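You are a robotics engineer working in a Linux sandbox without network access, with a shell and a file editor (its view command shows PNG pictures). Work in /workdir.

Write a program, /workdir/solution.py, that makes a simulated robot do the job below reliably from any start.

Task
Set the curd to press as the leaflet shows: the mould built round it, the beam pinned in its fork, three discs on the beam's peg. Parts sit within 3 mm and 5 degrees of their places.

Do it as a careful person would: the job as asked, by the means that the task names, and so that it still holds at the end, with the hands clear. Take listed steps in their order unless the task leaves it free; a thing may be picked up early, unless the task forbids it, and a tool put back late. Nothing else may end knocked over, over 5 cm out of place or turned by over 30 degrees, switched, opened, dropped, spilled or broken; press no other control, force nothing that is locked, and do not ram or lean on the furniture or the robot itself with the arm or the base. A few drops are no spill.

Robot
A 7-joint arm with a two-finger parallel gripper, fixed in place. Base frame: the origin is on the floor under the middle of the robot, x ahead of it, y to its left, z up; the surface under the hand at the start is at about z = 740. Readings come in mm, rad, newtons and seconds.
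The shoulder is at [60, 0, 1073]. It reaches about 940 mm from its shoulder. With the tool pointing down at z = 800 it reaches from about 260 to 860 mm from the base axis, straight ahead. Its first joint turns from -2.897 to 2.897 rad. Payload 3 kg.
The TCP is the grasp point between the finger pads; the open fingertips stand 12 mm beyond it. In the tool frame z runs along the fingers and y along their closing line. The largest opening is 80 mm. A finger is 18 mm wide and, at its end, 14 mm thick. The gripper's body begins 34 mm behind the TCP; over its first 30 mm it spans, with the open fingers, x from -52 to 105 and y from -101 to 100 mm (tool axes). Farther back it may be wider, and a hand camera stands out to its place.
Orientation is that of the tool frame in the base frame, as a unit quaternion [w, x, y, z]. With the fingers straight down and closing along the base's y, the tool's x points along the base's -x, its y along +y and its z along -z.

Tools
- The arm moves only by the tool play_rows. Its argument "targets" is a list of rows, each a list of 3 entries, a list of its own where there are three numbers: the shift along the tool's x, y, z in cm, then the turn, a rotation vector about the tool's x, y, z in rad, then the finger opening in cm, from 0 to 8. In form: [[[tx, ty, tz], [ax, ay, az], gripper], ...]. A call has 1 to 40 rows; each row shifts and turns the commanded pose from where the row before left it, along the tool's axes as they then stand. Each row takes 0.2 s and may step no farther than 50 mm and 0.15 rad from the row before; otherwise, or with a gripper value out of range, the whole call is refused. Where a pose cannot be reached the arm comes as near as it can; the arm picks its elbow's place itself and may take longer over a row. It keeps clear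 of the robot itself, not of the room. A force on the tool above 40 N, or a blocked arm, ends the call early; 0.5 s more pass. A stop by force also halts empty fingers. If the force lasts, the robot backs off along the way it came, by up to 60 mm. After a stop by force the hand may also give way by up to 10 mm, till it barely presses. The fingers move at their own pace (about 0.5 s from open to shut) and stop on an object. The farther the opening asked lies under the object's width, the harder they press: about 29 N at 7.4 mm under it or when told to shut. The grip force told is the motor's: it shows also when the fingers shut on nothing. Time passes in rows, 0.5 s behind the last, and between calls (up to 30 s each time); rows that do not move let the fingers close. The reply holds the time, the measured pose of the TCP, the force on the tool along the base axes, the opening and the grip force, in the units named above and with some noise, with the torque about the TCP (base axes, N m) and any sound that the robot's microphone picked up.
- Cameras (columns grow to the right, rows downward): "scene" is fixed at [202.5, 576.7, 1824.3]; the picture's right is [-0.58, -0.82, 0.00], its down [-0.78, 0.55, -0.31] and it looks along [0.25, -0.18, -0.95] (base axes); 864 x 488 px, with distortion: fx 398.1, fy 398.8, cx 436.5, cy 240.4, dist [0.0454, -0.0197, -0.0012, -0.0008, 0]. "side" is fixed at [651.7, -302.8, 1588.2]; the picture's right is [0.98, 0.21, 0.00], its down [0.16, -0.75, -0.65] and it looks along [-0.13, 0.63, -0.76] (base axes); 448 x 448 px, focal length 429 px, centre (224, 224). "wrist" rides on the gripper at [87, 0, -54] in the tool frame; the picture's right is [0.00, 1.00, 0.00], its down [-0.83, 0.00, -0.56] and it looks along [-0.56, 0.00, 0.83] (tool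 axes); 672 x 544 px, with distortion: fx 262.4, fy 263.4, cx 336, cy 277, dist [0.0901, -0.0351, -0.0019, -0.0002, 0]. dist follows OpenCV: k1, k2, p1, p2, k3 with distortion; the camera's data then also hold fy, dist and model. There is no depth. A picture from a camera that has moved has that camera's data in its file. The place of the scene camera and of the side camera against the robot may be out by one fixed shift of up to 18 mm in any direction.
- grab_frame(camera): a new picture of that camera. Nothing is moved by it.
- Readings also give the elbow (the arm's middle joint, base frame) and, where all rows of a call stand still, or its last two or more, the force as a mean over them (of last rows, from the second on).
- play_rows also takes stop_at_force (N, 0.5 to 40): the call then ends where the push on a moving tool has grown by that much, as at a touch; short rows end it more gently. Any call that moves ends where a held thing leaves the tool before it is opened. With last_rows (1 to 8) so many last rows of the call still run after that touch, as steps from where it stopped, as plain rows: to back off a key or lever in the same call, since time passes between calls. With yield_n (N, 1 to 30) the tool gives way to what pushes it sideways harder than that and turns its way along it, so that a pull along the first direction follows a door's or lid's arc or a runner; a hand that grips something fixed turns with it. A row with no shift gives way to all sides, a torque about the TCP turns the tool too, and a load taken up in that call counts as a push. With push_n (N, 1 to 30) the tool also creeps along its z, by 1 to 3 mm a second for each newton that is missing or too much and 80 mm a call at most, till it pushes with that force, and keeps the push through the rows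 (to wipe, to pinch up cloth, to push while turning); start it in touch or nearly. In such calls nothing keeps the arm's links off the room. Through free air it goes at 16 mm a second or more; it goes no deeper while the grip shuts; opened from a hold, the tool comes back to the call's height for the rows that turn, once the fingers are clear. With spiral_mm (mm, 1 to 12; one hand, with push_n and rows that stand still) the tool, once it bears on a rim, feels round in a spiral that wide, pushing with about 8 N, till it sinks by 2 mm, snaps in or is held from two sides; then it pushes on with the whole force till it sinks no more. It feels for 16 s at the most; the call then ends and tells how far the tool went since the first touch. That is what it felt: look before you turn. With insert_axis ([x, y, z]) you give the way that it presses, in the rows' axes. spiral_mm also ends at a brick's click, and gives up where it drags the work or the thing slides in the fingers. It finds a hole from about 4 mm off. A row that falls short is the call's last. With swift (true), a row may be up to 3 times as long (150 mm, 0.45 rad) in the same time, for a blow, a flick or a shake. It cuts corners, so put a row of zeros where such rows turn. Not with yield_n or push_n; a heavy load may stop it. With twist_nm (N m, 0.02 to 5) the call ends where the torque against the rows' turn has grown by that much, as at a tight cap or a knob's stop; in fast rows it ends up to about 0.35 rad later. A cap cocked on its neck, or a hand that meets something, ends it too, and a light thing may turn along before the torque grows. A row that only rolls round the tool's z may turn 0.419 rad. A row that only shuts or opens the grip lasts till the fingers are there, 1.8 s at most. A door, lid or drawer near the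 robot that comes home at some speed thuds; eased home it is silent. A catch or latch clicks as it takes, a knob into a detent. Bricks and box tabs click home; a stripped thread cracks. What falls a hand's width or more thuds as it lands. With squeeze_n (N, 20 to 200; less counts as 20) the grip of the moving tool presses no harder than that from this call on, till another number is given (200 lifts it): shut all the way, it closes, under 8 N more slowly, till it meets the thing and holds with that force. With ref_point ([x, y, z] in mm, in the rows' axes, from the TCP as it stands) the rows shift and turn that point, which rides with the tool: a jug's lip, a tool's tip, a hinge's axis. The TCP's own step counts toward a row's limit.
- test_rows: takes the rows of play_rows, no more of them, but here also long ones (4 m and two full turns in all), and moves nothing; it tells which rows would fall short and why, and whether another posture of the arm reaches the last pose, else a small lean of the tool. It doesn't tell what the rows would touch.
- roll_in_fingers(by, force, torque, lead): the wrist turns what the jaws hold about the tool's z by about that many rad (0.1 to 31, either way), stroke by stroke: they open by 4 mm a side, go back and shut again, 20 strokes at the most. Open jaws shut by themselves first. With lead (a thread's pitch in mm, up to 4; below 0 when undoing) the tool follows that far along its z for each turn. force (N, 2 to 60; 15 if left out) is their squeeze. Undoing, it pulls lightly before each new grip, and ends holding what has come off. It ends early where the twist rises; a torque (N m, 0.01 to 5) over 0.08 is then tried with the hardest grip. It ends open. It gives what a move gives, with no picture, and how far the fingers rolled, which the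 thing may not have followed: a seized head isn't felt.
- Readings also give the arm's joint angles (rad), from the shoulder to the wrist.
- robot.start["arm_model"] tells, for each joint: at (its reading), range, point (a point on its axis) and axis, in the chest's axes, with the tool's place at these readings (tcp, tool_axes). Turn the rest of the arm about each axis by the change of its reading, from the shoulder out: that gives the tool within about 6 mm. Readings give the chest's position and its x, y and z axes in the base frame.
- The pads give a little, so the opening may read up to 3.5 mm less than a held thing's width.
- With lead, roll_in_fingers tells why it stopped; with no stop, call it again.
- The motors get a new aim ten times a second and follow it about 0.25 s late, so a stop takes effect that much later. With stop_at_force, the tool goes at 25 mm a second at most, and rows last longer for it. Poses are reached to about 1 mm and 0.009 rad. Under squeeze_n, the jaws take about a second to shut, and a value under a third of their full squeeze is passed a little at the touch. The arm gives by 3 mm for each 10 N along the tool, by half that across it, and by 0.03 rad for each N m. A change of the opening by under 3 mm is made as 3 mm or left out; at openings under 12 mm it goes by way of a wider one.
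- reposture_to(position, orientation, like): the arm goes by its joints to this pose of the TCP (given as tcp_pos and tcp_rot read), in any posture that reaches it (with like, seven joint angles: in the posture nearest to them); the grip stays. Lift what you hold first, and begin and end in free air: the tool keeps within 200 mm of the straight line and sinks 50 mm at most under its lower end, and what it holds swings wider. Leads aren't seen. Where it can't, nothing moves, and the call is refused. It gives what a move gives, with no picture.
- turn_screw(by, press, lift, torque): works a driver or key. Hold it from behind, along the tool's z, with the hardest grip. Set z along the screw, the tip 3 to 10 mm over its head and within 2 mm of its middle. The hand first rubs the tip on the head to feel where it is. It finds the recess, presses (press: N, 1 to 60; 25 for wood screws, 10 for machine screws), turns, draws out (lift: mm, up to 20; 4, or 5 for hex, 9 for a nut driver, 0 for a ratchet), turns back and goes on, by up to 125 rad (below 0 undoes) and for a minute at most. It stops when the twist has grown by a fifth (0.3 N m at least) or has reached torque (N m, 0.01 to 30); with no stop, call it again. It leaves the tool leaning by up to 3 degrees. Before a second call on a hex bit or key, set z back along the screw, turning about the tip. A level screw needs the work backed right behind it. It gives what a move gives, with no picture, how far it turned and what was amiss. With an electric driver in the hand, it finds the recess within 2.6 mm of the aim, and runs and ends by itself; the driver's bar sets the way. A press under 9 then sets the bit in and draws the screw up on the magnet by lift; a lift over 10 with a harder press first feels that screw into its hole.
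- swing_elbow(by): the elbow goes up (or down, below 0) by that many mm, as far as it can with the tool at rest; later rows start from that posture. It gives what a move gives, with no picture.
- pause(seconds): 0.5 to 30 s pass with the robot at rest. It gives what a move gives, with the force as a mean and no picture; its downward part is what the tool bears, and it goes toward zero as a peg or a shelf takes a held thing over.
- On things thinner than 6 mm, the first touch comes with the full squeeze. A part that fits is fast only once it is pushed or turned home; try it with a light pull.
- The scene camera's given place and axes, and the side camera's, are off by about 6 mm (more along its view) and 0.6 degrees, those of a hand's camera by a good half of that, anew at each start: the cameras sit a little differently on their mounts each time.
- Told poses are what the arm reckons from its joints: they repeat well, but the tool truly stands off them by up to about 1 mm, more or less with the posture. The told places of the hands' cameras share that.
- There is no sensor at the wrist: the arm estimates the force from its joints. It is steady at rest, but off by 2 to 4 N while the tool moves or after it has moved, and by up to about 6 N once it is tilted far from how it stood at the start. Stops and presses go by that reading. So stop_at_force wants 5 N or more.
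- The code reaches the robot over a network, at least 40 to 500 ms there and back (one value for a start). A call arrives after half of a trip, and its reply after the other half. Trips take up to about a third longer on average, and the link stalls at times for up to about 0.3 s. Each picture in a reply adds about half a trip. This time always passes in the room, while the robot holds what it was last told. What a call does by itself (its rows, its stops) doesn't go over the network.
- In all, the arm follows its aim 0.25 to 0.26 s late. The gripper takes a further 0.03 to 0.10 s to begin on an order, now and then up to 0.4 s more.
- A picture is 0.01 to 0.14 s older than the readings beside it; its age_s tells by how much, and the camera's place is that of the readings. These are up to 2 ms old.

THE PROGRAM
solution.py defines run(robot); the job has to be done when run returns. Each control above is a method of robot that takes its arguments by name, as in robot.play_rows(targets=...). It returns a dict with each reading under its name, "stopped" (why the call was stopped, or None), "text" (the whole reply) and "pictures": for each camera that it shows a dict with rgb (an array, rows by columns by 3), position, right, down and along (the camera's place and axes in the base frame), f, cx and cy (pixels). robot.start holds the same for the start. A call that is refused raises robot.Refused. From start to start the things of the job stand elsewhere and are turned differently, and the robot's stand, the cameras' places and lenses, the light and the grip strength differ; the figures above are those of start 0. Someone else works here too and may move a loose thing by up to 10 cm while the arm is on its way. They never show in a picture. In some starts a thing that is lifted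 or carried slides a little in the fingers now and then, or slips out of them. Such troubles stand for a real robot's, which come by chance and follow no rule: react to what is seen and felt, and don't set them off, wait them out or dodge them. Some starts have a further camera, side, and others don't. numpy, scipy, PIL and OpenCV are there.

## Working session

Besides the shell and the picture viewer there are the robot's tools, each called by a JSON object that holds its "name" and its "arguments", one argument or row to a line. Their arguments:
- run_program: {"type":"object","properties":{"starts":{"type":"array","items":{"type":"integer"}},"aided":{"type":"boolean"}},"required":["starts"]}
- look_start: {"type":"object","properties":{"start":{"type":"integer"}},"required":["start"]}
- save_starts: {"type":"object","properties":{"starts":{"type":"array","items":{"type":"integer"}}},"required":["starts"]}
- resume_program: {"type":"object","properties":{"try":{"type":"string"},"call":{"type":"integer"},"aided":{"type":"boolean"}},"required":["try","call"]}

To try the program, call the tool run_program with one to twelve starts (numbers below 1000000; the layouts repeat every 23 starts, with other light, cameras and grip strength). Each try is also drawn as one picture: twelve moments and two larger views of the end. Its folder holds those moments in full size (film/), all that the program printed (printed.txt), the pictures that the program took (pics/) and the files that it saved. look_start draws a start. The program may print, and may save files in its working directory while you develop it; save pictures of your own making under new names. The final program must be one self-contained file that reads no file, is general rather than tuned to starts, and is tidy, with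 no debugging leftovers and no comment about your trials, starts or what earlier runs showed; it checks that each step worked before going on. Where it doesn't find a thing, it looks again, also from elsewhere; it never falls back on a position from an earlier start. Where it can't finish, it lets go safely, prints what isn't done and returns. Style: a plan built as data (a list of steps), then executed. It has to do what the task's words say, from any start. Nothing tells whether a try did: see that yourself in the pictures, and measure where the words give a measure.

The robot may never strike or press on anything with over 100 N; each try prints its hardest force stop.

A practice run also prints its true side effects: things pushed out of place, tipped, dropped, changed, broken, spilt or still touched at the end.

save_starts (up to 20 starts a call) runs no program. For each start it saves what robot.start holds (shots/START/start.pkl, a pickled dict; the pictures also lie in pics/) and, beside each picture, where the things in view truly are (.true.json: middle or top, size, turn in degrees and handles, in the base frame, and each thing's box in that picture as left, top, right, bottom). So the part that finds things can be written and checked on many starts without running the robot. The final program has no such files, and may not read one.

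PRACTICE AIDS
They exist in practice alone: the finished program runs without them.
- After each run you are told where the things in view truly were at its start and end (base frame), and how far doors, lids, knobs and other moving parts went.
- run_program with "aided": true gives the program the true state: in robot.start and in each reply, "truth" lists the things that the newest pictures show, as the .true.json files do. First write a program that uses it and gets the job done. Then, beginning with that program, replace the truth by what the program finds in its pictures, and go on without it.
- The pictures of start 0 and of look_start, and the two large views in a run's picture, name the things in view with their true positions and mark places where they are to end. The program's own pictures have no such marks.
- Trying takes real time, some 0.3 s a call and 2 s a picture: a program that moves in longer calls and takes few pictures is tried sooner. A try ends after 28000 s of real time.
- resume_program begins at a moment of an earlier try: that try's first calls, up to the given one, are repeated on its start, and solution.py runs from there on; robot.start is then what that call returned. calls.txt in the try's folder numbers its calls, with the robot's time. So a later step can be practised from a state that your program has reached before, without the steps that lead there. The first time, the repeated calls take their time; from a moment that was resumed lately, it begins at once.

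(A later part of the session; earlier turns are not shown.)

```bash
cd /workdir; sed -n 270,530p src/h_job.py
```

```text
        return bool(move.grip)

    def slide(self, body):
        """Slide a part that cannot be gripped to where it can, with the shut fingertips behind it or on top of it."""
        room, arm, self.part = self.room, self.arm, body
        tool, on_top, shift = self.planner.slide(body, room.others(body), lambda pose: room.on_table(pose[:3, 3], 40))
        if tool is None:
            raise Trouble(f"there is no way to grip the {body.kind.name}")
        start = self.reach(body, raised(tool, 2 * on_top), 0)
        if on_top:
            arm.feel(raised(start, -10), 0, force=5.0)
            start = raised(arm.tool, -3.5)
            arm.play([start] * 2)
        arm.play(straight(start, shifted(start, shift), 4), stop_at_force=14 if on_top else 8)
        body.pose = shifted(body.pose, (arm.tool - start)[:3, 3] * (1, 1, 0))
        self.rise()
        self.find_again(body)

    def find_again(self, body):
        self.part = None
        self.room.lose(body)
        self.room.find_lost()

    def check_hand(self, view, plain=PLAIN):
        """See how the part sits between the fingers; tells whether that is plain, or as plain as it gets."""
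        room, body, (before, clarity) = self.room, self.room.held, self.glance
        score, pose = seat_in_hand(body.kind, body.pose, view, [near_fits], plain)
        if score < plain and before:
            score, pose = seat_in_hand(body.kind, body.pose, Still([before, view]), [near_fits, far_fits], plain)
        body.pose, room.in_hand, self.glance = pose, inv(view.tool) @ pose, (view, score)
        return score > min(plain, clarity - 0.1)

    def carry(self, target):
        """Take the held part to above a tool pose, with a look at it before and after the way across."""
        room, arm = self.room, self.arm
        for end in (lambda: arm.aim, target):
            room.travel(self.planner.clear_above(end(), *room.setting()))
            for _ in range(3):
                if self.check_hand(room.look()):
                    break
                arm.move(raised(arm.aim, 20), within=3.0)

    def set_down(self, step, entry, goal):
        """Bring the held part before its place, line it up by sight, and feel it in."""
        room, arm, seat, taken = self.room, self.arm, inv(entry) @ goal, self.room.in_hand
        sides = np.where((seat @ inv(room.in_hand))[:2, 3] >= 0, 1, -1)

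        def tool_at(leg, height, aside):
            dip = sides * leg.dip
            motion = frame((*(sides * leg.shift + aside), height), (-dip[1], dip[0], 0))
            return inv(room.skew) @ entry @ motion @ seat @ inv(room.in_hand)

        def position():
            return (inv(entry) @ room.skew @ arm.tool @ room.in_hand @ inv(seat))[:3, 3]

        def go_in():
            aside = np.zeros(2)
            for leg in step.legs:
                near = 1.8 - min(leg.height, 0)
                aside = aside - leg.truing * step.drift(room.bodies) @ entry[:3, :2]
                spots, centre, depth = [], aside, np.inf
                while not arm.feel(tool_at(leg, leg.height, aside), 0.5 if leg.snug else near, force=leg.force):
                    if leg.snug:
                        aside = np.where(leg.shift, position()[:2] - sides * leg.shift, aside)
                        break
                    if position()[2] < depth - 2.5:
                        spots, centre, depth = leg.spots(), aside, position()[2]
                    if not spots:
                        return leg is step.legs[-1] and position()[2] < min(10, step.rim - 4)
                    aside, above = centre + spots.pop(0), position()[2] + 2.5
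                    arm.follow([shifted(arm.aim, 2.5 * entry[:3, 2]), tool_at(leg, above, aside)])
            return True

        def before_place(height):
            moved = np.linalg.norm(offset(room.in_hand, taken) * (1, 1, 1, 60, 60, 60)) > 4
            if moved and np.isinf(self.planner.cost(goal @ inv(room.in_hand), arm.width + PLAY, room.others(room.held))):
                raise Trouble(f"the {room.held.kind.name} has slid too far in the fingers")
            return tool_at(step.legs[0], step.rim + height, (0, 0))

        room.skew = np.eye(4)
        self.carry(lambda: raised(before_place(10), 20))
        for enough in (PLAIN, np.inf, np.inf):
            for height in (10, 25, 8, 25, 8):
                arm.move(before_place(height), pace=10)
                view = room.look()
                plain = self.check_hand(view if step is PARK else room.anchor(view, step.base), enough)
                if plain and distance(arm.tool, before_place(height)) < 1.5:
                    break
            arm.move(before_place(4), within=0.6)
            if go_in():
                return
            arm.move(shifted(arm.aim, (step.rim + 25 - position()[2]) * entry[:3, 2]), pace=3, within=3.0)
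            self.glance = (room.look(), 1.0)
        raise Trouble(f"the {room.held.kind.name} does not go in")

    def let_go(self):
        room, arm, body = self.room, self.arm, self.room.held
        body.pose, room.held, self.part = room.skew @ arm.tool @ room.in_hand, None, body
        arm.grip(arm.width + 2 * PLAY + 1)
        self.rise()
        self.part = None

    def rise(self):
        """Take the empty hand up until it has room to open, and open it."""
        arm, setting = self.arm, (80, self.room.bodies)
        top = self.planner.clear_above(raised(arm.aim, 30), *setting)
        if self.planner.free(top, *setting) or not self.planner.free(arm.aim, *setting):
            arm.follow(straight(arm.aim, top, 7))
        arm.grip(80)

    def park(self, goal):
        self.set_down(PARK, flat(*goal[:2, 3], TABLE_Z), goal)
        self.room.held.parked = True
        self.let_go()

    def put_aside(self, body, limit=np.inf):
        """Bring a part to where it is easier to take; tells whether there was a way within the limit."""
        move = self.detour(body, limit)
        if move.grip:
            self.take(body, move)
            self.park(move.goal)
        elif np.isinf(limit) and not (body.kind in ROLLING and self.fetch(body)):
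            self.slide(body)
        return bool(move.grip) or np.isinf(limit)

    # ---- checking

    def judge(self, body, views):
        """Fit a part near its goal: whether it is to be seen there at all, and its pose."""
        others = self.room.others(body)
        if body.built:
            share, count = support(body.shape, body.pose, views, others, 2.0)
            if count < 100 or share > 0.75:
                return True, body.pose
        starts = beside(body.goal, 3)[:5] + [body.pose] + [body.goal @ tip for tip in TIPS]
        score, pose = best_fit(body.kind, starts, views, others, IN_PLACE)
        if body.built and overlap(body.kind, pose, others) > 0.2:
            score, pose = evidence(body.kind, body.pose, views, others), body.pose
        return score > (0.2 if body.built else 0.5), pose

    def inspect(self, step, body):
        """See that a part has come to sit in its place, and that what was built before still does."""
        room, middle = self.room, apply(body.goal, BEAM_HOLE if body.kind is BEAM else body.shape.centre)
        doubtful = dict.fromkeys([part for part in room.bodies[1:] if part.built] + [body])
        base = PRESS if step.base is BEAM else step.base
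        views = [room.anchor(room.look(), base)]
        for turns in ((1.5, 0), (-1.3, 2.9)):
            views += [room.anchor(view, base) for view in room.look_at(middle, turns, 190, (0.7, 0.45, 0.9, 0.2))]
            room.follow_lever(views)
            for part in list(doubtful):
                seen, pose = doubtful[part] = self.judge(part, views)
                if seen and part.built and sits(part, pose, part.built.tolerance + 1, 0.08):
                    del doubtful[part]
                elif seen and part is body and sits(part, pose, step.tolerance, 0.06):
                    del doubtful[part]
                    body.pose = nudged(body.goal, offset(pose, body.goal) * step.play)
                    body.built, room.bodies = step, room.others(body) + [body]
            if not doubtful:
                return
        for part, (seen, pose) in doubtful.items():
            part.built, part.pose = None, pose
            if not seen:
                room.lose(part)
        room.find_lost()

    # ---- going through the plan

    def attempt(self, step):
        """Take a step, or do what has to come before it."""
        room, goal = self.room, step.place(self.room.bodies)
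        body, move = self.direct(step, room.bodies)
        loose = [other for other in room.others(body) if other.kind in GRIPS and other.built not in PLAN[:PLAN.index(step)]]
        over = [other for other in loose if lies_over(other, body.shape, goal) or lies_over(other, *body)]
        if over:
            later = [other for other in loose if other.built]
            self.put_aside(later[-1] if later else max(over, key=lambda other: other.middle[2]))
            return
        awkward = not move.grip or move.cost > AWKWARD + 2 and not body.parked
        if awkward and self.put_aside(body, move.cost - 2):
            return
        self.take(body, move)
        self.set_down(step, goal @ step.axes, move.goal)
        self.let_go()
        body.goal = shifted(move.goal, -step.drift(room.bodies))
        self.inspect(step, body)

    def advance(self, steps):
        """Work on the first of the steps that is not done; tells whether all are."""
        for step in self.undone(steps)[:1]:
            self.attempt(step)
        return not self.undone(steps)

    def make_way(self):
        """Move aside the parts that would be hard to get at later; tells whether none is left to move."""
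        hard = [(body, cost) for body, cost in self.in_the_way() if not body.holder]
        stuck = [body for body, cost in hard if not self.put_aside(body, min(cost - 1.5, 50)) and np.isinf(cost)]
        for body in stuck:
            self.put_aside(body)
        return all(np.isfinite(cost) for _, cost in hard)

    def put_down(self):
        """Set the held part on the table: upright if the hand can do that, else turned as it is, else back."""
        room, body = self.room, self.room.held
        self.draw_out()
        grip, as_it_is = Grip(inv(room.in_hand), self.arm.width, 0), frame(rot=(self.arm.tool @ room.in_hand)[:3, :3])
        for lie in (*LIES[body.kind], raised(as_it_is, -lowest(body.shape, as_it_is))):
            cost, goal = self.planner.put(body.kind, grip, self.parking(body, lie), room.others(body))
            if np.isfinite(cost):
                return self.park(goal)
        self.park(self.origin)

    def free_hand(self):
        """Put down what is still held, and take the hand clear."""
        room, arm = self.room, self.arm
        if room.held and arm.width > arm.held_width - 3.5:
            return self.put_down()
        if room.held:
            self.part, room.held.pose, room.held = room.held, arm.tool @ room.in_hand, None
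        arm.grip(arm.opening or (arm.width > 3) * (arm.width + 2 * PLAY))
        self.rise()

    def recover(self):
        """After trouble: free the hand and find again what may have been moved."""
        room = self.room
        self.free_hand()
        if not self.part:
            return room.find_lost()
        holder = self.part.holder
        moved = holder and evidence(holder.kind, holder.pose, [room.look()], room.others(holder)) < 0.3
        self.find_again(holder if moved else self.part)

    def insist(self, action, *args):
        """Repeat an action until it says that it is done, recovering from troubles; else tells what is wrong."""
        reason, troubled = "it does not come to sit right", False
        for _ in range(TRIES):
            try:
                if troubled:
                    self.recover()
                troubled = False
                if action(*args):
                    return None
            except (Trouble, self.room.robot.Refused) as trouble:
                reason, troubled = str(trouble), True
        with suppress(Trouble, self.room.robot.Refused):
            self.free_hand()
        return reason


def run(robot):
    job = Job(robot)
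    reason = job.insist(job.room.survey)
    if not reason:
        job.insist(job.make_way)
    for count in range(len(PLAN)):
        reason = reason or job.insist(job.advance, PLAN[:count + 1])
    if reason:
        print(f"Stopped: {reason}. Not done: " + "; ".join(step.text for step in job.undone(PLAN)) + ".")
    else:
        print("The curd is set to press.")
```

```bash
cd /workdir; cat dbg.py traces.py mk.sh build.sh lg.sh; cat /tmp/c10.py; cat t_seq.py
```

```text
# ======================= dev only
import pickle, os, sys, traceback, time
np.set_printoptions(suppress=True, linewidth=200, precision=2)
CFG = dict(resume=None, steps=None, max=1300)
KINDS = {k.name: k for k in (PRESS, BEAKER, DRAIN, SHORT, LONG, CURD, LID, PEG, BEAM, PIN, DISC, RACK, REST, LEAFLET)}
LOG = open('log.txt', 'w')
def log(*a): print(*a, file=LOG, flush=True)
def p6(v): return '(%.1f %.1f %.1f | %.1f %.1f %.1f)' % (*v[:3], *np.degrees(v[3:]))
def pT(T): return '[%.1f %.1f %.1f yaw %.1f tilt %.1f]' % (*T[:3, 3], np.degrees(yaw_of(T)), np.degrees(np.arccos(np.clip(abs(T[2, 2]), 0, 1))))
class Proxy:
    def __init__(s, r, start, n=0): s.r, s.start, s.n, s.Refused, s.last, s.pics = r, start, n, r.Refused, r.start, 0
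    seen, truth = [], []
    def watch(s, rep):
        T = s.truth = rep.get('truth') or []
        for t in T['things'] if isinstance(T, dict) else T:
            key = (t['name'], t['centre'], t['yaw'], t['tilt'])
            if not any(k[0] == key[0] and np.abs(np.subtract(k[1], key[1])).max() < 1.5 for k in s.seen):
                s.seen.append(key)
                if s.n > 50: log('    TRUTH', *key)
    def __getattr__(s, name):
        def call(**k):
            try: rep = getattr(s.r, name)(**k)
            except s.r.Refused as e:
                s.n += 1; log('   #%d %s REFUSED %s' % (s.n, name, e)); raise
            s.n += 1
            if s.n > CFG['max']: raise KeyError('too many calls')
            if 'tcp_pos' in rep: s.last = rep
            o = {a: (np.round(b, 2).tolist() if a == 'insert_axis' else b) for a, b in k.items() if a != 'targets'}
            if name == 'grab_frame': s.pics += 1; log('   #%d picture %d' % (s.n, s.pics)); s.watch(rep)
            elif 'tcp_pos' in rep:
                extra = {a: b for a, b in rep.items() if a not in ('t', 'tcp_pos', 'tcp_rot', 'force', 'moment', 'grip_width', 'grasp_force', 'joint angles', 'elbow', 'chest position', 'chest axes', 'pictures', 'text', 'truth', 'mean force', "joints allow a turn about the tool's z of") and b}
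                log('   #%d t%.0f %s %s %s -> %s F%s w%.1f g%.0f %s' % (s.n, rep.get('t', 0), name[:4], len(k.get('targets', [])), o or '', np.array(rep['tcp_pos']), np.array(rep['force']), rep['grip_width'], rep['grasp_force'], str(extra.get('stopped') or extra).replace('the commanded pose', 'cp').replace('the force on the tool', 'F').replace("changed by as much as was asked; cp now lies on the row's line, as far along as the tool got", '')[:330] if extra else ''))
            return rep
        return call
def trace(cls, name, after=None):
    f = getattr(cls, name)
    def g(self, *a, **k):
        log(' >' + name, *[x.kind.name if isinstance(x, Body) else x.name if isinstance(x, Kind) else '' for x in a])
        r = f(self, *a, **k)
        if after: log(' <' + name, after(self, r, *a))
        return r
    setattr(cls, name, g)
def enc(R, k, v):
    if k == 'holder': return R.bodies.index(v) if v in R.bodies else None
    if k == 'built' and v in PLAN: return ('step', PLAN.index(v))
    return v
def dump(job, name):
    R = job.room
    pickle.dump(dict(bodies=[(b.kind.name, {k: enc(R, k, v) for k, v in vars(b).items() if k not in ('kind', 'shape')}) for b in R.bodies], rim=R.rim, biases=R.biases, mount=R.mount, table=R.table, n=R.robot.n,
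                     start={k: v for k, v in R.robot.start.items() if k != 'truth'}), open(name, 'wb'))
def load(robot, f):
    d = pickle.load(open(f, 'rb'))
    job = Job(Proxy(robot, d['start'], d['n'])); R = job.room
    for n, v in d['bodies']:
        b = Body(KINDS[n], v['pose']); vars(b).update(v); R.bodies.append(b)
        if isinstance(b.built, tuple): b.built = PLAN[b.built[1]]
    for b in R.bodies: b.holder = None if b.holder is None else R.bodies[b.holder]
    R.biases = d.get('biases', []); R.mount, R.table, R.rim = d['mount'], d['table'], d['rim']; R.arm.read(robot.start); R.arm.aim = R.arm.tool; R.arm.opening = min(80, R.arm.width)
    return job
def inB(R, T): return inv(R.bodies[0].pose) @ T
def mv(m): return 'none' if not m.grip else 'cost %.1f grip %s lean %.0f open %.1f' % (m.cost, m.grip.pose[:3, 3], np.degrees(np.arcsin(m.pick[2, 0])), m.opening)
_d = Job.direct
def d_(self, step, bodies):
    r = _d(self, step, bodies)
    if bodies is self.room.bodies: log(' direct', mv(r[1]))
    return r
Job.direct = d_
trace(Job, 'detour', lambda j, r, b, *a: '%s %s %s' % (b.kind.name, mv(r), r.grip and pT(r.goal)))
trace(Job, 'in_the_way', lambda j, r: [(b.kind.name, round(c, 1)) for b, c in r])
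trace(Job, 'measure', lambda j, r, b, v: '%s ev %.2f' % (pT(b.pose), evidence(b.kind, b.pose, v[-1:], j.room.others(b))))
trace(Planner, 'clasp', lambda s, r, *a: mv(r)); trace(Job, 'take'); trace(Job, 'set_down'); trace(Job, 'let_go'); trace(Job, 'slide'); trace(Job, 'put_down')
trace(Room, 'find', lambda R, r, *a: '%s %s' % (r, pT(R.bodies[-1].pose)))
trace(Search, 'fallen', lambda s, r, k, p: '%.2f %s' % (r[0], r[1] is not None and pT(r[1])))
trace(Planner, 'slide', lambda s, r, *a: r[0] is not None and '%s top %s %s' % (pT(r[0]), r[1], r[2]))
_ch = Job.check_hand
def ch(self, view, *a):
    R = self.room; before = R.in_hand; had = self.glance[0]
    view.pic = R.robot.pics
    note('hand', self, R.held, skew=R.skew, glance=had and getattr(had, 'pic', R.robot.pics - 1)); r = _ch(self, view, *a)
    d = offset(R.in_hand, before)
    log(' check_hand %s %.2f still %.2f change %s skew@tool %s' % (r, hold_score(R.held.kind, R.held.pose, view), self.glance[1], p6(d), p6(offset(R.skew @ self.arm.tool, self.arm.tool))))
    if np.linalg.norm(d * (1, 1, 1, 60, 60, 60)) > 3: EVENTS.append('%d:slid %.0f/%.0f' % (CUR[0], np.linalg.norm(d[:3]), np.degrees(np.linalg.norm(d[3:]))))
    return r
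Job.check_hand = ch
_feel = Arm.feel
def feel(self, target, near, **k):
    r = _feel(self, target, near, **k); R = JOB[0].room
    if R.held: T = inB(R, R.skew @ self.tool @ R.in_hand); log('  feel', r, 'part', pT(T))
    return r
Arm.feel = feel
def t_init(self, text):
    Exception.__init__(self, text); log(' TROUBLE', text); EVENTS.append('%d:%s' % (CUR[0], text[:40]))
Trouble.__init__ = t_init
trace(Job, 'recover')
CUR, DATA = [-1], []
def note(what, job, body, **more):
    R = job.room; T = R.robot.truth
    DATA.append(dict(what=what, step=CUR[0], pic=R.robot.pics, body=R.bodies.index(body), bodies=[(b.kind.name, b.pose, bool(b.built)) for b in R.bodies], mount=R.mount, table=R.table, in_hand=R.in_hand, width=job.arm.width, truth=T, **more))
    pickle.dump(DATA, open('data.pkl', 'wb'))
_in = Job.inspect
def ins(self, step, body):
    note('inspect', self, body, goal=body.goal); was = [b for b in self.room.bodies if b.built] + [body]; r = _in(self, step, body)
    for b in was:
        if not b.built: EVENTS.append('%d:unbuilt %s' % (CUR[0], b.kind.name))
    return r
Job.inspect = ins
_j = Job.judge
def judge(self, body, views):
    r = _j(self, body, views)
    if r[1] is not body.pose: log('  judge', body.kind.name, bool(body.built), r[0], 'ev %.2f' % evidence(body.kind, r[1], views, self.room.others(body)), 'miss', p6(offset(r[1], body.goal)), 'views', len(views))
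    return r
Job.judge = judge
trace(Job, 'inspect', lambda j, r, st, b: 'built %s' % bool(b.built))
JOB, EVENTS = [], []
def run(robot):
    i, reason = -1, None
    try:
        if CFG['resume']: job = load(robot, CFG['resume'][0]); first = CFG['resume'][1]; JOB.append(job)
        else:
            job = Job(Proxy(robot, robot.start)); JOB.append(job); reason = job.insist(job.room.survey); first = -1
            log('SURVEY', [(b.kind.name[:5]) for b in job.room.bodies], 'lost', [l[0].name for l in job.room.lost])
        if first < 0: dump(job, 'state-1.pkl'); job.insist(job.make_way)
        for i, step in enumerate(PLAN):
            if i < first or (CFG['steps'] and i >= CFG['steps']): continue
            CUR[0] = i; dump(job, 'state%d.pkl' % i); log('STEP', i, step.text, 'after call', job.room.robot.n)
            reason = job.insist(job.advance, PLAN[:i + 1])
            if reason: break
        dump(job, 'state14.pkl')
        print('STOPPED %d %s' % (i, reason) if reason else 'DONE', EVENTS[:12]); log('STOPPED' if reason else 'DONE', reason, EVENTS)
    except Exception:
        log(traceback.format_exc()); print('FAILED step', i, EVENTS[:6], traceback.format_exc()[-160:]); log('FAILED', i, EVENTS)
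#!/bin/sh
# usage: mk.sh [run step [laststep]]  -> dev build
cd /workdir
if [ -n "$1" ] && [ "$1" != "-" ]; then echo "CFG['resume']=('/workdir/runs/$1/state$2.pkl',$2)" > /tmp/cfg.py; python3 -c "import pickle;print('call',pickle.load(open('/workdir/runs/$1/state$2.pkl','rb'))['n'])"; else : > /tmp/cfg.py; fi
[ -n "$3" ] && echo "CFG['steps']=$3" >> /tmp/cfg.py
./build.sh dbg.py traces.py /tmp/cfg.py
#!/bin/sh
cd /workdir; cat src/[a-h]_*.py $@ > solution.py; python3 -c "import ast;ast.parse(open('solution.py').read())" && wc -l solution.py
#!/bin/sh
# lg.sh run fromstep tostep [raw]
f=/workdir/runs/$1/log.txt
sed -n "/^STEP $2 /,/^STEP $3 /p" $f | if [ -z "$4" ]; then grep -v '^   #' | grep -v '>measure\|>set_down\|>let_go\|>inspect\|clamp' | awk '/feel False/{n++; if(n<=3||n%10==0)print; next}{n=0;print}'; else sed "s/{'stop_at_force': \([0-9]*\)[.0]*}/S\1/; s/stopped in row/stop/"; fi | cut -c1-${W:-150}
from t_plan import *
def job_of(run,i):
    d=pickle.load(open(f'/workdir/runs/{run}/state{i}.pkl','rb'))
    class Rb: start=d['start']; Refused=KeyError
    J=Job(Rb); J.room.bodies=state(run,i)[0]; J.room.rim=d['rim']
    for b in J.room.bodies:
        if isinstance(b.built,tuple): b.built=PLAN[b.built[1]]
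        b.holder=None if b.holder is None else J.room.bodies[b.holder]
    return J
def why(P,tool,opening,bodies):
    o=[]
    for nm,(shape,T) in zip(('palm','f1','f2'),hand_bodies(tool,opening)):
        g=sorted((gap(shape,T,*b,30),b.kind.name) for b in bodies)[0]; o.append('%s %.0f %s'%(nm,*g))
    a=P.linkage.posture(tool); ab=P.linkage.posture(raised(tool,110))
    o.append('may %s'%P.linkage.may_reach(tool))
    if a is not None: o.append('strain %.2f link %.0f'%(P.linkage.strain(a),P.link_room(a,bodies)))
    o.append('above '+('None' if ab is None else '%.2f'%P.linkage.strain(ab)))
    return '; '.join(o)
if __name__=='__main__':
    J=job_of('026_start56',-1); R=J.room; P=J.planner
    c=[b for b in R.bodies if b.kind is CURD][0]
    for b in R.bodies: print(b.kind.name,(inv(R.bodies[0].pose)@b.pose)[:3,3].round(),deg(yaw_of(inv(R.bodies[0].pose)@b.pose)).round())
    print(inv(R.bodies[0].pose)[:3]@np.r_[P.linkage.shoulder,1])
    for x in (0,20,-20):
      for g in pinches(50,Y,[(x,0,23,0)],leans=rad(np.array([0,16,-16,25,-25,35,-35,45,-45,55,-55]))):
        t=c.pose@g.pose
        if t[:2,2]@unit(c.pose[:2,3])>=-0.01: print(x,'cam out' if t[:2,0]@c.pose[:2,3]>0 else 'cam in','%.0f'%deg(np.arccos(-t[2,2])),why(P,t,60,R.bodies))
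from t_plan import *
import random
def sim(s,jitter=0):
    J=job_for(s); R=J.room; P=J.planner; out=[]; t0=time.time(); rng=np.random.default_rng(s+jitter)
    here=[R.arm.tool]
    def way(a,b,*setting):
        try: P.route(a,b,*setting)
        except Trouble: out.append('NOROUTE')
    def do(body,m,goal):
        way(here[0],raised(m.pick,90),80,R.bodies,None)
        setting=(0,R.others(body),(body.shape,inv(m.grip.pose)))
        a=P.clear_above(raised(m.pick,20),*setting); b=P.clear_above(raised(goal@m.grip.pose,40),*setting)
        way(a,b,*setting); body.pose=body.goal=goal; body.holder=None; here[0]=P.clear_above(raised(goal@m.grip.pose,30),80,R.bodies)
    def aside(body,limit):
        m=J.detour(body,limit)
        if m.grip: out.append('%s>%s'%(body.kind.name,desc(m))); do(body,m,m.goal); body.parked=True; return True
        if np.isinf(limit) and body.kind is CURD:
            m=P.clasp(body,J.parking(body,LIES[CURD][lie_of(body)]),R.others(body))
            if m.grip: out.append('CLASP %s skew %.0f'%(desc(m),deg(np.arccos(abs(m.grip.pose[1,1]))))); do(body,m,m.goal); return True
        if np.isinf(limit):
            tool,shift=P.drag(body,R.others(body),lambda T:R.on_table(T[:3,3],40))
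            if tool is None: raise Trouble('no way '+body.kind.name)
            out.append('DRAG %s %s %s'%(body.kind.name,shift.round(),(tool[:3,2].round(2),deg(wrap(yaw_of(tool@DOWN)-yaw_of(body.pose),np.pi)).round()))); way(here[0],raised(tool,70),80,R.bodies,None); body.pose=shifted(body.pose,shift); return True
    J.put_aside=lambda b,limit=np.inf: aside(b,limit)
    try:
        for _ in range(4):
            if J.make_way(): break
        out.append('|')
        for step in PLAN:
            for k in range(5):
                body,m=J.direct(step,R.bodies)
                if (not m.grip or m.cost>AWKWARD+2 and not body.parked) and aside(body,m.cost-2): continue
                if m.cost>4: out.append('%s %s'%(body.kind.name,desc(m)))
                do(body,m,m.goal); body.built=step; R.bodies=R.others(body)+[body]; break
            else: raise Trouble('loop')
    except Trouble as t: out.append('FAIL '+str(t))
    print(s,'%.0fs'%(time.time()-t0),'; '.join(out),flush=True)
if __name__=='__main__':
    for s in map(int,sys.argv[1:]): sim(s)
```

```bash
cd /workdir; ls runs | tail -15; grep -n "TROUBLE\|^STEP\|direct\|detour" runs/027_start70/log.txt | cut -c1-200 | head -60
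```

```text
026_start64
026_start65
026_start66
027_start56
027_start60
027_start61
027_start67
027_start68
027_start69
027_start70
027_start71
027_start72
027_start73
027_start74
027_start79
35: >detour disc 
36: <detour disc cost 0.9 grip [ 0.    0.   15.21] lean 8 open 63.0 [203.0 552.3 740.0 yaw 75.0 tilt 0.0]
75:STEP 0 beaker into its recess after call 55
76: direct cost 0.3 grip [ 0.    0.   40.15] lean 16 open 61.0
122:STEP 1 drain board onto the plinth after call 81
123: direct cost 2.0 grip [55.   52.   27.01] lean 8 open 16.0
178:STEP 2 short board into the inner groove after call 114
179: direct cost 0.8 grip [-32.     0.    55.89] lean 25 open 18.0
202: TROUBLE it slipped out of the fingers
257: direct cost 4.4 grip [32.    0.   61.89] lean 25 open 32.4
279: TROUBLE it slipped out of the fingers
301: direct none
302: >detour short board 
303: <detour short board none None
340: direct none
341: >detour short board 
342: <detour short board none None
380: direct none
381: >detour short board 
382: <detour short board cost 4.3 grip [-18.    12.21  33.1 ] lean -21 open 76.2 [-8.5 493.7 785.0 yaw 60.0 tilt 90.0]
423: direct cost 1.2 grip [32.    0.   55.89] lean 65 open 18.0
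476:STEP 3 short board into the outer groove after call 305
477: direct none
478: >detour short board 
479: <detour short board cost 3.7 grip [-5.   12.21 33.1 ] lean -21 open 76.2 [366.7 508.9 785.0 yaw 30.0 tilt 90.0]
489: TROUBLE the arm stopped on its way (stopped in row 3: the arm was blocked (hand on something outside); the commanded pose is now the measured one)
501: TROUBLE the arm does not reach its aim
513: TROUBLE the arm does not reach its aim
525: TROUBLE the arm does not reach its aim
537: TROUBLE the arm does not reach its aim
549: TROUBLE the arm does not reach its aim
561: TROUBLE the arm does not reach its aim
573: TROUBLE the arm does not reach its aim
585: TROUBLE the arm does not reach its aim
597: TROUBLE the arm does not reach its aim
```

```bash
cd /workdir; cat src/c_view.py
```

```text
# ---------------------------------------------------------------- pictures and model fits

CAMERA = frame((87, 0, -54), Rotation.from_matrix(
    [[0, -0.8267, -0.5627], [1, 0, 0], [0, -0.5627, 0.8267]]).as_matrix())
FINGER = Shape([(-9.5, 9.5, 0, 14.5, -8, 12), (-10.5, 10.5, 1, 20, -20, -8), (-11.5, 11.5, 1, 27, -35, -20)],
               spacing=4.0)
FINGER_MASK = Shape([(-10.7, 10.7, -1.5, 15.5, -10, 12.8), (-12, 12, 0, 22, -24, -6), (-13.5, 13.5, 0, 31, -40, -19)])
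PALM = Shape([(-19, 19, -102, 102, -48, -34), (-24, 24, -102, 102, -70, -48), (-29, 29, -102, 102, -104, -70),
              (-40, 40, -90, 90, -150, -104), (-52, -19, -16.5, 16.5, -84, -45), (73, 110, -13, 13, -86, -48),
              (29, 73, -7, 7, -104, -68)], spacing=7.0)
PALM_MASK = Shape([(-19, 19.5, -103, 103, -100, -33)])
HALF_TURN = flat(0, 0, 0, np.pi)
EDGE_FLOOR = 0.02

# Each colour as ranges of warmth (log red over blue), greenness and log brightness, relative to the table's.
ANY = (-9, 9)
COLOURS = {
    "table": ((-0.2, 0.16), (-0.06, 0.06), ANY),
    "blue": ((-9, -0.22), ANY, ANY),
    "wood": ((0.48, 9), (-0.15, 0.115), ANY),
    "pine": ((0.56, 9), (0.022, 0.115), ANY),
    "brown": ((0.42, 9), (-0.15, 0.02), (-9, 0.1)),
    "cloth": ((0.3, 0.62), (0.022, 0.1), (-0.75, 9)),
    "iron": ((0.15, 0.42), (-0.045, 0.03), (-9, -0.22)),
    "red": ((0.5, 9), (-9, -0.19), ANY),
    "paper": ((0.2, 0.55), (-0.04, 0.04), (-0.3, 9)),
}
COLOUR_BLUR = (0.08, 0.02, 0.15)


def hand_bodies(tool, width, palm=PALM, finger=FINGER):
    return [(palm, tool)] + [(finger, tool @ side @ flat(0, width / 2, 0)) for side in (np.eye(4), HALF_TURN)]


def table_colour(views):
    """Log colour of the table: the bluest large area of the pictures."""
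    logs = np.log(np.vstack([view.rgb[::6, ::6].reshape(-1, 3) for view in views]) + 8)
    blueness = logs[:, 2] - logs[:, 0]
    return np.median(logs[np.abs(blueness - np.percentile(blueness, 90)) < 0.08], axis=0)


def told_pose(picture):
    axes = np.array([picture[k] for k in ("right", "down", "along")], float).T
    return frame(picture["position"], Rotation.from_matrix(axes).as_matrix())


class View:
    """One picture with its camera. `mount` is the camera's true pose in the frame it is told to have,
    and `bias` is how far its told place is from where the arm's readings put it."""

    def __init__(self, picture, width=None, mount=None, table=None, bias=(0, 0, 0)):
        self.rgb = cv2.GaussianBlur(np.asarray(picture["rgb"], np.float32), (0, 0), 0.6)
        self.told = shifted(told_pose(picture), np.negative(bias))
        self.focal = np.array([picture["f"], picture.get("fy", picture["f"])], float)
        self.middle = np.array([picture["cx"], picture["cy"]], float) - 0.5
        self.dist = np.array(picture.get("dist", np.zeros(5)), float)
        self.size = np.array(self.rgb.shape[1::-1])
        self.width, self.tool = width, self.told @ inv(CAMERA)
        self.hand = [] if width is None else hand_bodies(self.tool, width, PALM_MASK, FINGER_MASK)
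        self.table, self.maps = table, {}
        self.set_mount(np.eye(4) if mount is None else mount)

    def set_mount(self, mount):
        self.pose = self.told @ mount
        self.eye = self.pose[:3, 3]

    def correct(self, skew):
        """Move the camera and the hand from where they were told to be to where they are."""
        self.pose, self.tool = skew @ self.pose, skew @ self.tool
        self.eye, self.hand = self.pose[:3, 3], [(shape, skew @ T) for shape, T in self.hand]

    def project(self, P):
        """Pixels of points; points behind or far beside the camera land far outside the picture."""
        local = (P - self.eye) @ self.pose[:3, :3]
        xy = local[..., :2] / np.maximum(local[..., 2:], 1e-3)
        x, y = xy[..., 0], xy[..., 1]
        r2 = np.minimum(x * x + y * y, 3.0)
        k1, k2, p1, p2, k3 = self.dist
        gain = 1 + r2 * (k1 + r2 * (k2 + r2 * k3))
        x, y = np.clip(x, -9, 9), np.clip(y, -9, 9)
        bent = np.stack([x * gain + 2 * p1 * x * y + p2 * (r2 + 2 * x * x),
                         y * gain + 2 * p2 * x * y + p1 * (r2 + 2 * y * y)], -1)
        return bent * self.focal + self.middle

    def rays(self, pixels):
        norm = (np.asarray(pixels, float).reshape(-1, 1, 2) - self.middle) / self.focal
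        xy = cv2.undistortPoints(norm, np.eye(3), self.dist).reshape(-1, 2)
        return np.c_[xy, np.ones(len(xy))] @ self.pose[:3, :3].T

    def inside(self, pixels, margin=4):
        return ((pixels > margin) & (pixels < self.size - 1 - margin)).all(-1)

    def sample(self, pixels, image=None):
        """Interpolated values at an array of pixels."""
        image = self.rgb if image is None else image
        count = pixels[..., 0].size
        grid = np.zeros((-(-max(count, 1) // 1024) * 1024, 2), np.float32)
        grid[:count] = pixels.reshape(-1, 2)
        values = cv2.remap(image, grid.reshape(-1, 1024, 2), None, cv2.INTER_LINEAR, borderMode=cv2.BORDER_REPLICATE)
        return values.reshape(len(grid), -1)[:count].reshape(pixels.shape[:-1] + image.shape[2:])

    def colour(self, name):
        """How well each pixel has the named colour, from 0 to 1."""
        if name not in self.maps:
            red, green, blue = cv2.split(np.log(cv2.GaussianBlur(self.rgb, (0, 0), 0.8) + 8) - np.float32(self.table))
            fit = np.ones_like(red)
            features = (red - blue, green - (red + blue) / 2, (red + green + blue) / 3)
            for value, (low, high), blur in zip(features, COLOURS[name], COLOUR_BLUR):
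                fit *= np.clip(np.minimum(value - low, high - value) / blur + 0.5, 0, 1)
            self.maps[name] = fit
        return self.maps[name]

    def cover(self, bodies):
        """For each pixel, the height at which it shows one of the bodies or the hand; 0 where it shows none."""
        grid = np.mgrid[1:self.size[0]:3, 1:self.size[1]:3].T
        rays, length = self.rays(grid), np.full(grid[..., 0].size, np.inf)
        for shape, T in list(bodies) + self.hand:
            length = np.minimum(length, shape.hit(apply(inv(T), self.eye), rays @ T[:3, :3], -1.5))
        heights = np.where(np.isfinite(length), self.eye[2] + np.minimum(length, 1e4) * rays[:, 2], 0)
        return cv2.resize(np.float32(heights).reshape(grid.shape[:2]), tuple(self.size), interpolation=cv2.INTER_NEAREST)

    def sees(self, P, bodies):
        """Which points lie in the picture with none of the bodies, nor the hand, before them."""
        free = self.inside(self.project(P))
        for shape, T in list(bodies) + self.hand:
            ahead = np.flatnonzero(free)
            back = inv(T)
            free[ahead] = shape.hit(apply(back, self.eye), (P[ahead] - self.eye) @ T[:3, :3], 0.25) > 1
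        return free

    def normals(self, P, tangents):
        """Pixels of edge points and the unit normals of the edges there."""
        pixels = self.project(P)
        along = unit(self.project(P + 0.1 * tangents) - pixels)
        return pixels, np.stack([-along[..., 1], along[..., 0]], -1)

    def contrast(self, pixels, normals, line, reach):
        """Edge strength across each point at half-pixel steps, pooled with its neighbours on the line."""
        steps = np.arange(-2 * reach - 2, 2 * reach + 3) / 2
        across = pixels[:, None] + steps[:, None] * normals[:, None]
        along = (normals[:, ::-1] * (1, -1))[:, None]
        profile = sum(self.sample(across + k * along) for k in (-1.2, 0, 1.2)) / 3
        slope = profile[:, 2:] - profile[:, :-2]
        pooled, count = slope.copy(), np.ones(len(slope))
        joined = np.flatnonzero((line[1:] == line[:-1]) & (np.linalg.norm(np.diff(pixels, axis=0), axis=1) < 16))
        for a, b in ((joined, joined + 1), (joined + 1, joined)):
            pooled[a] += slope[b]
            count[a] += 1
        level = profile.mean((1, 2)) + 40
        return steps[1:-1], np.linalg.norm(pooled, axis=2) / (count * level)[:, None]

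    def find_edges(self, pixels, normals, line, reach):
        """Offset (px) to the most likely picture edge along each normal, and a weight for it."""
        steps, strength = self.contrast(pixels, normals, line, reach)
        left, mid, right = strength[:, :-2], strength[:, 1:-1], strength[:, 2:]
        trust = np.clip(mid / EDGE_FLOOR - 1, 0, None)
        trust = np.where((mid >= left) & (mid > right), trust / (trust + 2), 0)
        best = (trust * np.exp(-0.5 * (steps[1:-1] / (0.6 * reach)) ** 2)).argmax(1)
        a, b, c, trust = (values[np.arange(len(best)), best] for values in (left, mid, right, trust))
        return steps[1:-1][best] + np.clip(0.25 * (a - c) / np.minimum(a - 2 * b + c, -1e-9), -0.25, 0.25), trust

    def find_shift(self, pixels, normals, line, reach):
        """Offsets and weights for the one shift of all points that puts the most of them on picture edges."""
        steps, strength = self.contrast(pixels, normals, line, 1.5 * reach)
        offsets = (np.indices((2 * reach + 1,) * 2).reshape(2, -1).T - reach) @ normals.T
        trust = np.minimum(strength / (3 * EDGE_FLOOR), 1)[np.arange(len(line)), np.searchsorted(steps, offsets - 0.25)]
        return offsets[trust.sum(1).argmax()], trust[trust.sum(1).argmax()]


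class Still(View):
    """The newest of some views with only the edges that stand still in all: those of the hand and of what it holds."""

    def __init__(self, views):
        vars(self).update(vars(views[-1]), views=views)

    def contrast(self, *where):
        steps, strengths = zip(*(view.contrast(*where) for view in self.views))
        return steps[0], np.min(strengths, 0)


ON_TABLE = (20, 20, 0.3, 0.002, 0.002, 0.3)
EDGE_WEIGHT = 0.2  # Neighbouring edge points err together, so each counts for less.


def visible_edges(view, shape, pose, others):
    """The shape's edge points (in its own frame) that the view shows, with tangents, lines and weights."""
    P, tangents, line, convex = shape.edges(apply(inv(pose), view.eye))
    world = apply(pose, P)
    seen = view.sees(world, [(shape, pose), *others])
    across = 1 - (unit(world - view.eye) * (tangents @ pose[:3, :3].T)).sum(1) ** 2
    seen &= across > 0.06
    return P[seen], tangents[seen], line[seen], np.where(convex, 1.0, 0.25)[seen] * np.minimum(1.5 * across[seen], 1)


def edge_terms(view, pose, edges, reach):
    """Places of the edge points, their misfits (px), weights, and the misfits' change per mm of shift."""
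    P, tangents, line, weight = edges
    P = apply(pose, P)
    pixels, normals = view.normals(P, tangents @ pose[:3, :3].T)
    misfit, trust = (view.find_shift if reach > 10 else view.find_edges)(pixels, normals, line, reach)
    slope = ((view.project(P[:, None] + 0.05 * np.eye(3)) - pixels[:, None]) * normals[:, None]).sum(2) / 0.05
    return P, misfit, EDGE_WEIGHT * weight * trust / (1 + (misfit / (0.45 * reach)) ** 2) ** 2, slope


def refine(shape, start, views, others, spread=ON_TABLE, reaches=(6, 4, 3, 2, 2), axes=None, prior=None):
    """Fit a shape's edges to the pictures. `spread` is how far the pose may be from the prior, along `axes`."""
    turn = np.kron(np.eye(2), np.eye(3) if axes is None else axes[:3, :3])
    stiffness = turn @ np.diag(1 / np.square(spread)) @ turn.T
    pose, prior, edges = start, start if prior is None else prior, []
    for i, reach in enumerate(reaches):
        if i in (0, len(reaches) - 2):
            edges = [visible_edges(view, shape, pose, others) for view in views]
        H, g = stiffness.copy(), -stiffness @ offset(pose, prior)
        for view, seen in zip(views, edges):
            if len(seen[0]) > 3:
                P, misfit, weight, slope = edge_terms(view, pose, seen, reach)
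                J = np.c_[slope, np.cross(P - pose[:3, 3], slope)]
                H += J.T @ (J * weight[:, None])
                g += J.T @ (weight * misfit)
        pose = nudged(pose, np.linalg.solve(H, g))
    return pose


def support(shape, pose, views, others, slack=1.0, upright=1.0, longest=32):
    """The share of the shape's visible edges that the pictures confirm, and how many points were visible.
    An edge counts for `longest` points at most, and `upright` times as much where it runs up the picture."""
    found = total = count = 0.0
    for view in views:
        P, tangents, line, weight = visible_edges(view, shape, pose, others)
        if len(P) > 3:
            pixels, normals = view.normals(apply(pose, P), tangents @ pose[:3, :3].T)
            misfit, trust = view.find_edges(pixels, normals, line, int(slack) + 1)
            weight = weight * (upright + (1 - upright) * np.abs(normals[:, 1]))
            count += weight.sum()
            weight *= np.minimum(longest / np.bincount(line)[line], 1)
            found += (weight * np.minimum(2 * trust, 1) * (np.abs(misfit) < slack)).sum()
            total += weight.sum()
    return found / max(total, 1), count


def colour_share(kind, pose, views, others):
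    """The share of a thing's visible surface that has its colour, and how many points were visible."""
    shares = []
    for view in views:
        eye, rays = apply(inv(pose), view.eye), kind.core - apply(inv(pose), view.eye)
        surface = apply(pose, eye + rays * np.minimum(kind.patch.hit(eye, rays), 1)[:, None])
        surface = surface[view.sees(surface, [(kind.shape, pose), *others])]
        shares.extend(view.sample(view.project(surface), view.colour(kind.colour)))
    return (np.mean(shares) if shares else 0.0), len(shares)


def calibrate(shape, pose, views, others, mount):
    """Fit a fixed shape's pose together with the way the hand camera sits on its mount."""
    stiffness = np.diag(1 / np.square((20, 20, 0.15, 0.001, 0.001, 0.3, 3, 3, 3, 0.01, 0.01, 0.01)))
    prior = flat(*pose[:2, 3], TABLE_Z, yaw_of(pose))
    for reach in (20, 20, 14, 6, 5, 4, 3, 3, 2, 2, 2):
        H, g = stiffness.copy(), -stiffness @ np.r_[offset(pose, prior), offset(mount, np.eye(4))]
        for view in views:
            view.set_mount(mount)
            seen = visible_edges(view, shape, pose, others)
            if len(seen[0]) > 3:
                P, misfit, weight, slope = edge_terms(view, pose, seen, reach)
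                local = slope @ view.pose[:3, :3]
                J = np.c_[slope, np.cross(P - pose[:3, 3], slope), -local, -np.cross(apply(inv(view.pose), P), local)]
                H += J.T @ (J * weight[:, None])
                g += J.T @ (weight * misfit)
        step = np.linalg.solve(H, g)
        pose, mount = nudged(pose, step[:6]), mount @ frame(step[6:9], step[9:])
    for view in views:
        view.set_mount(mount)
    return pose, mount
```

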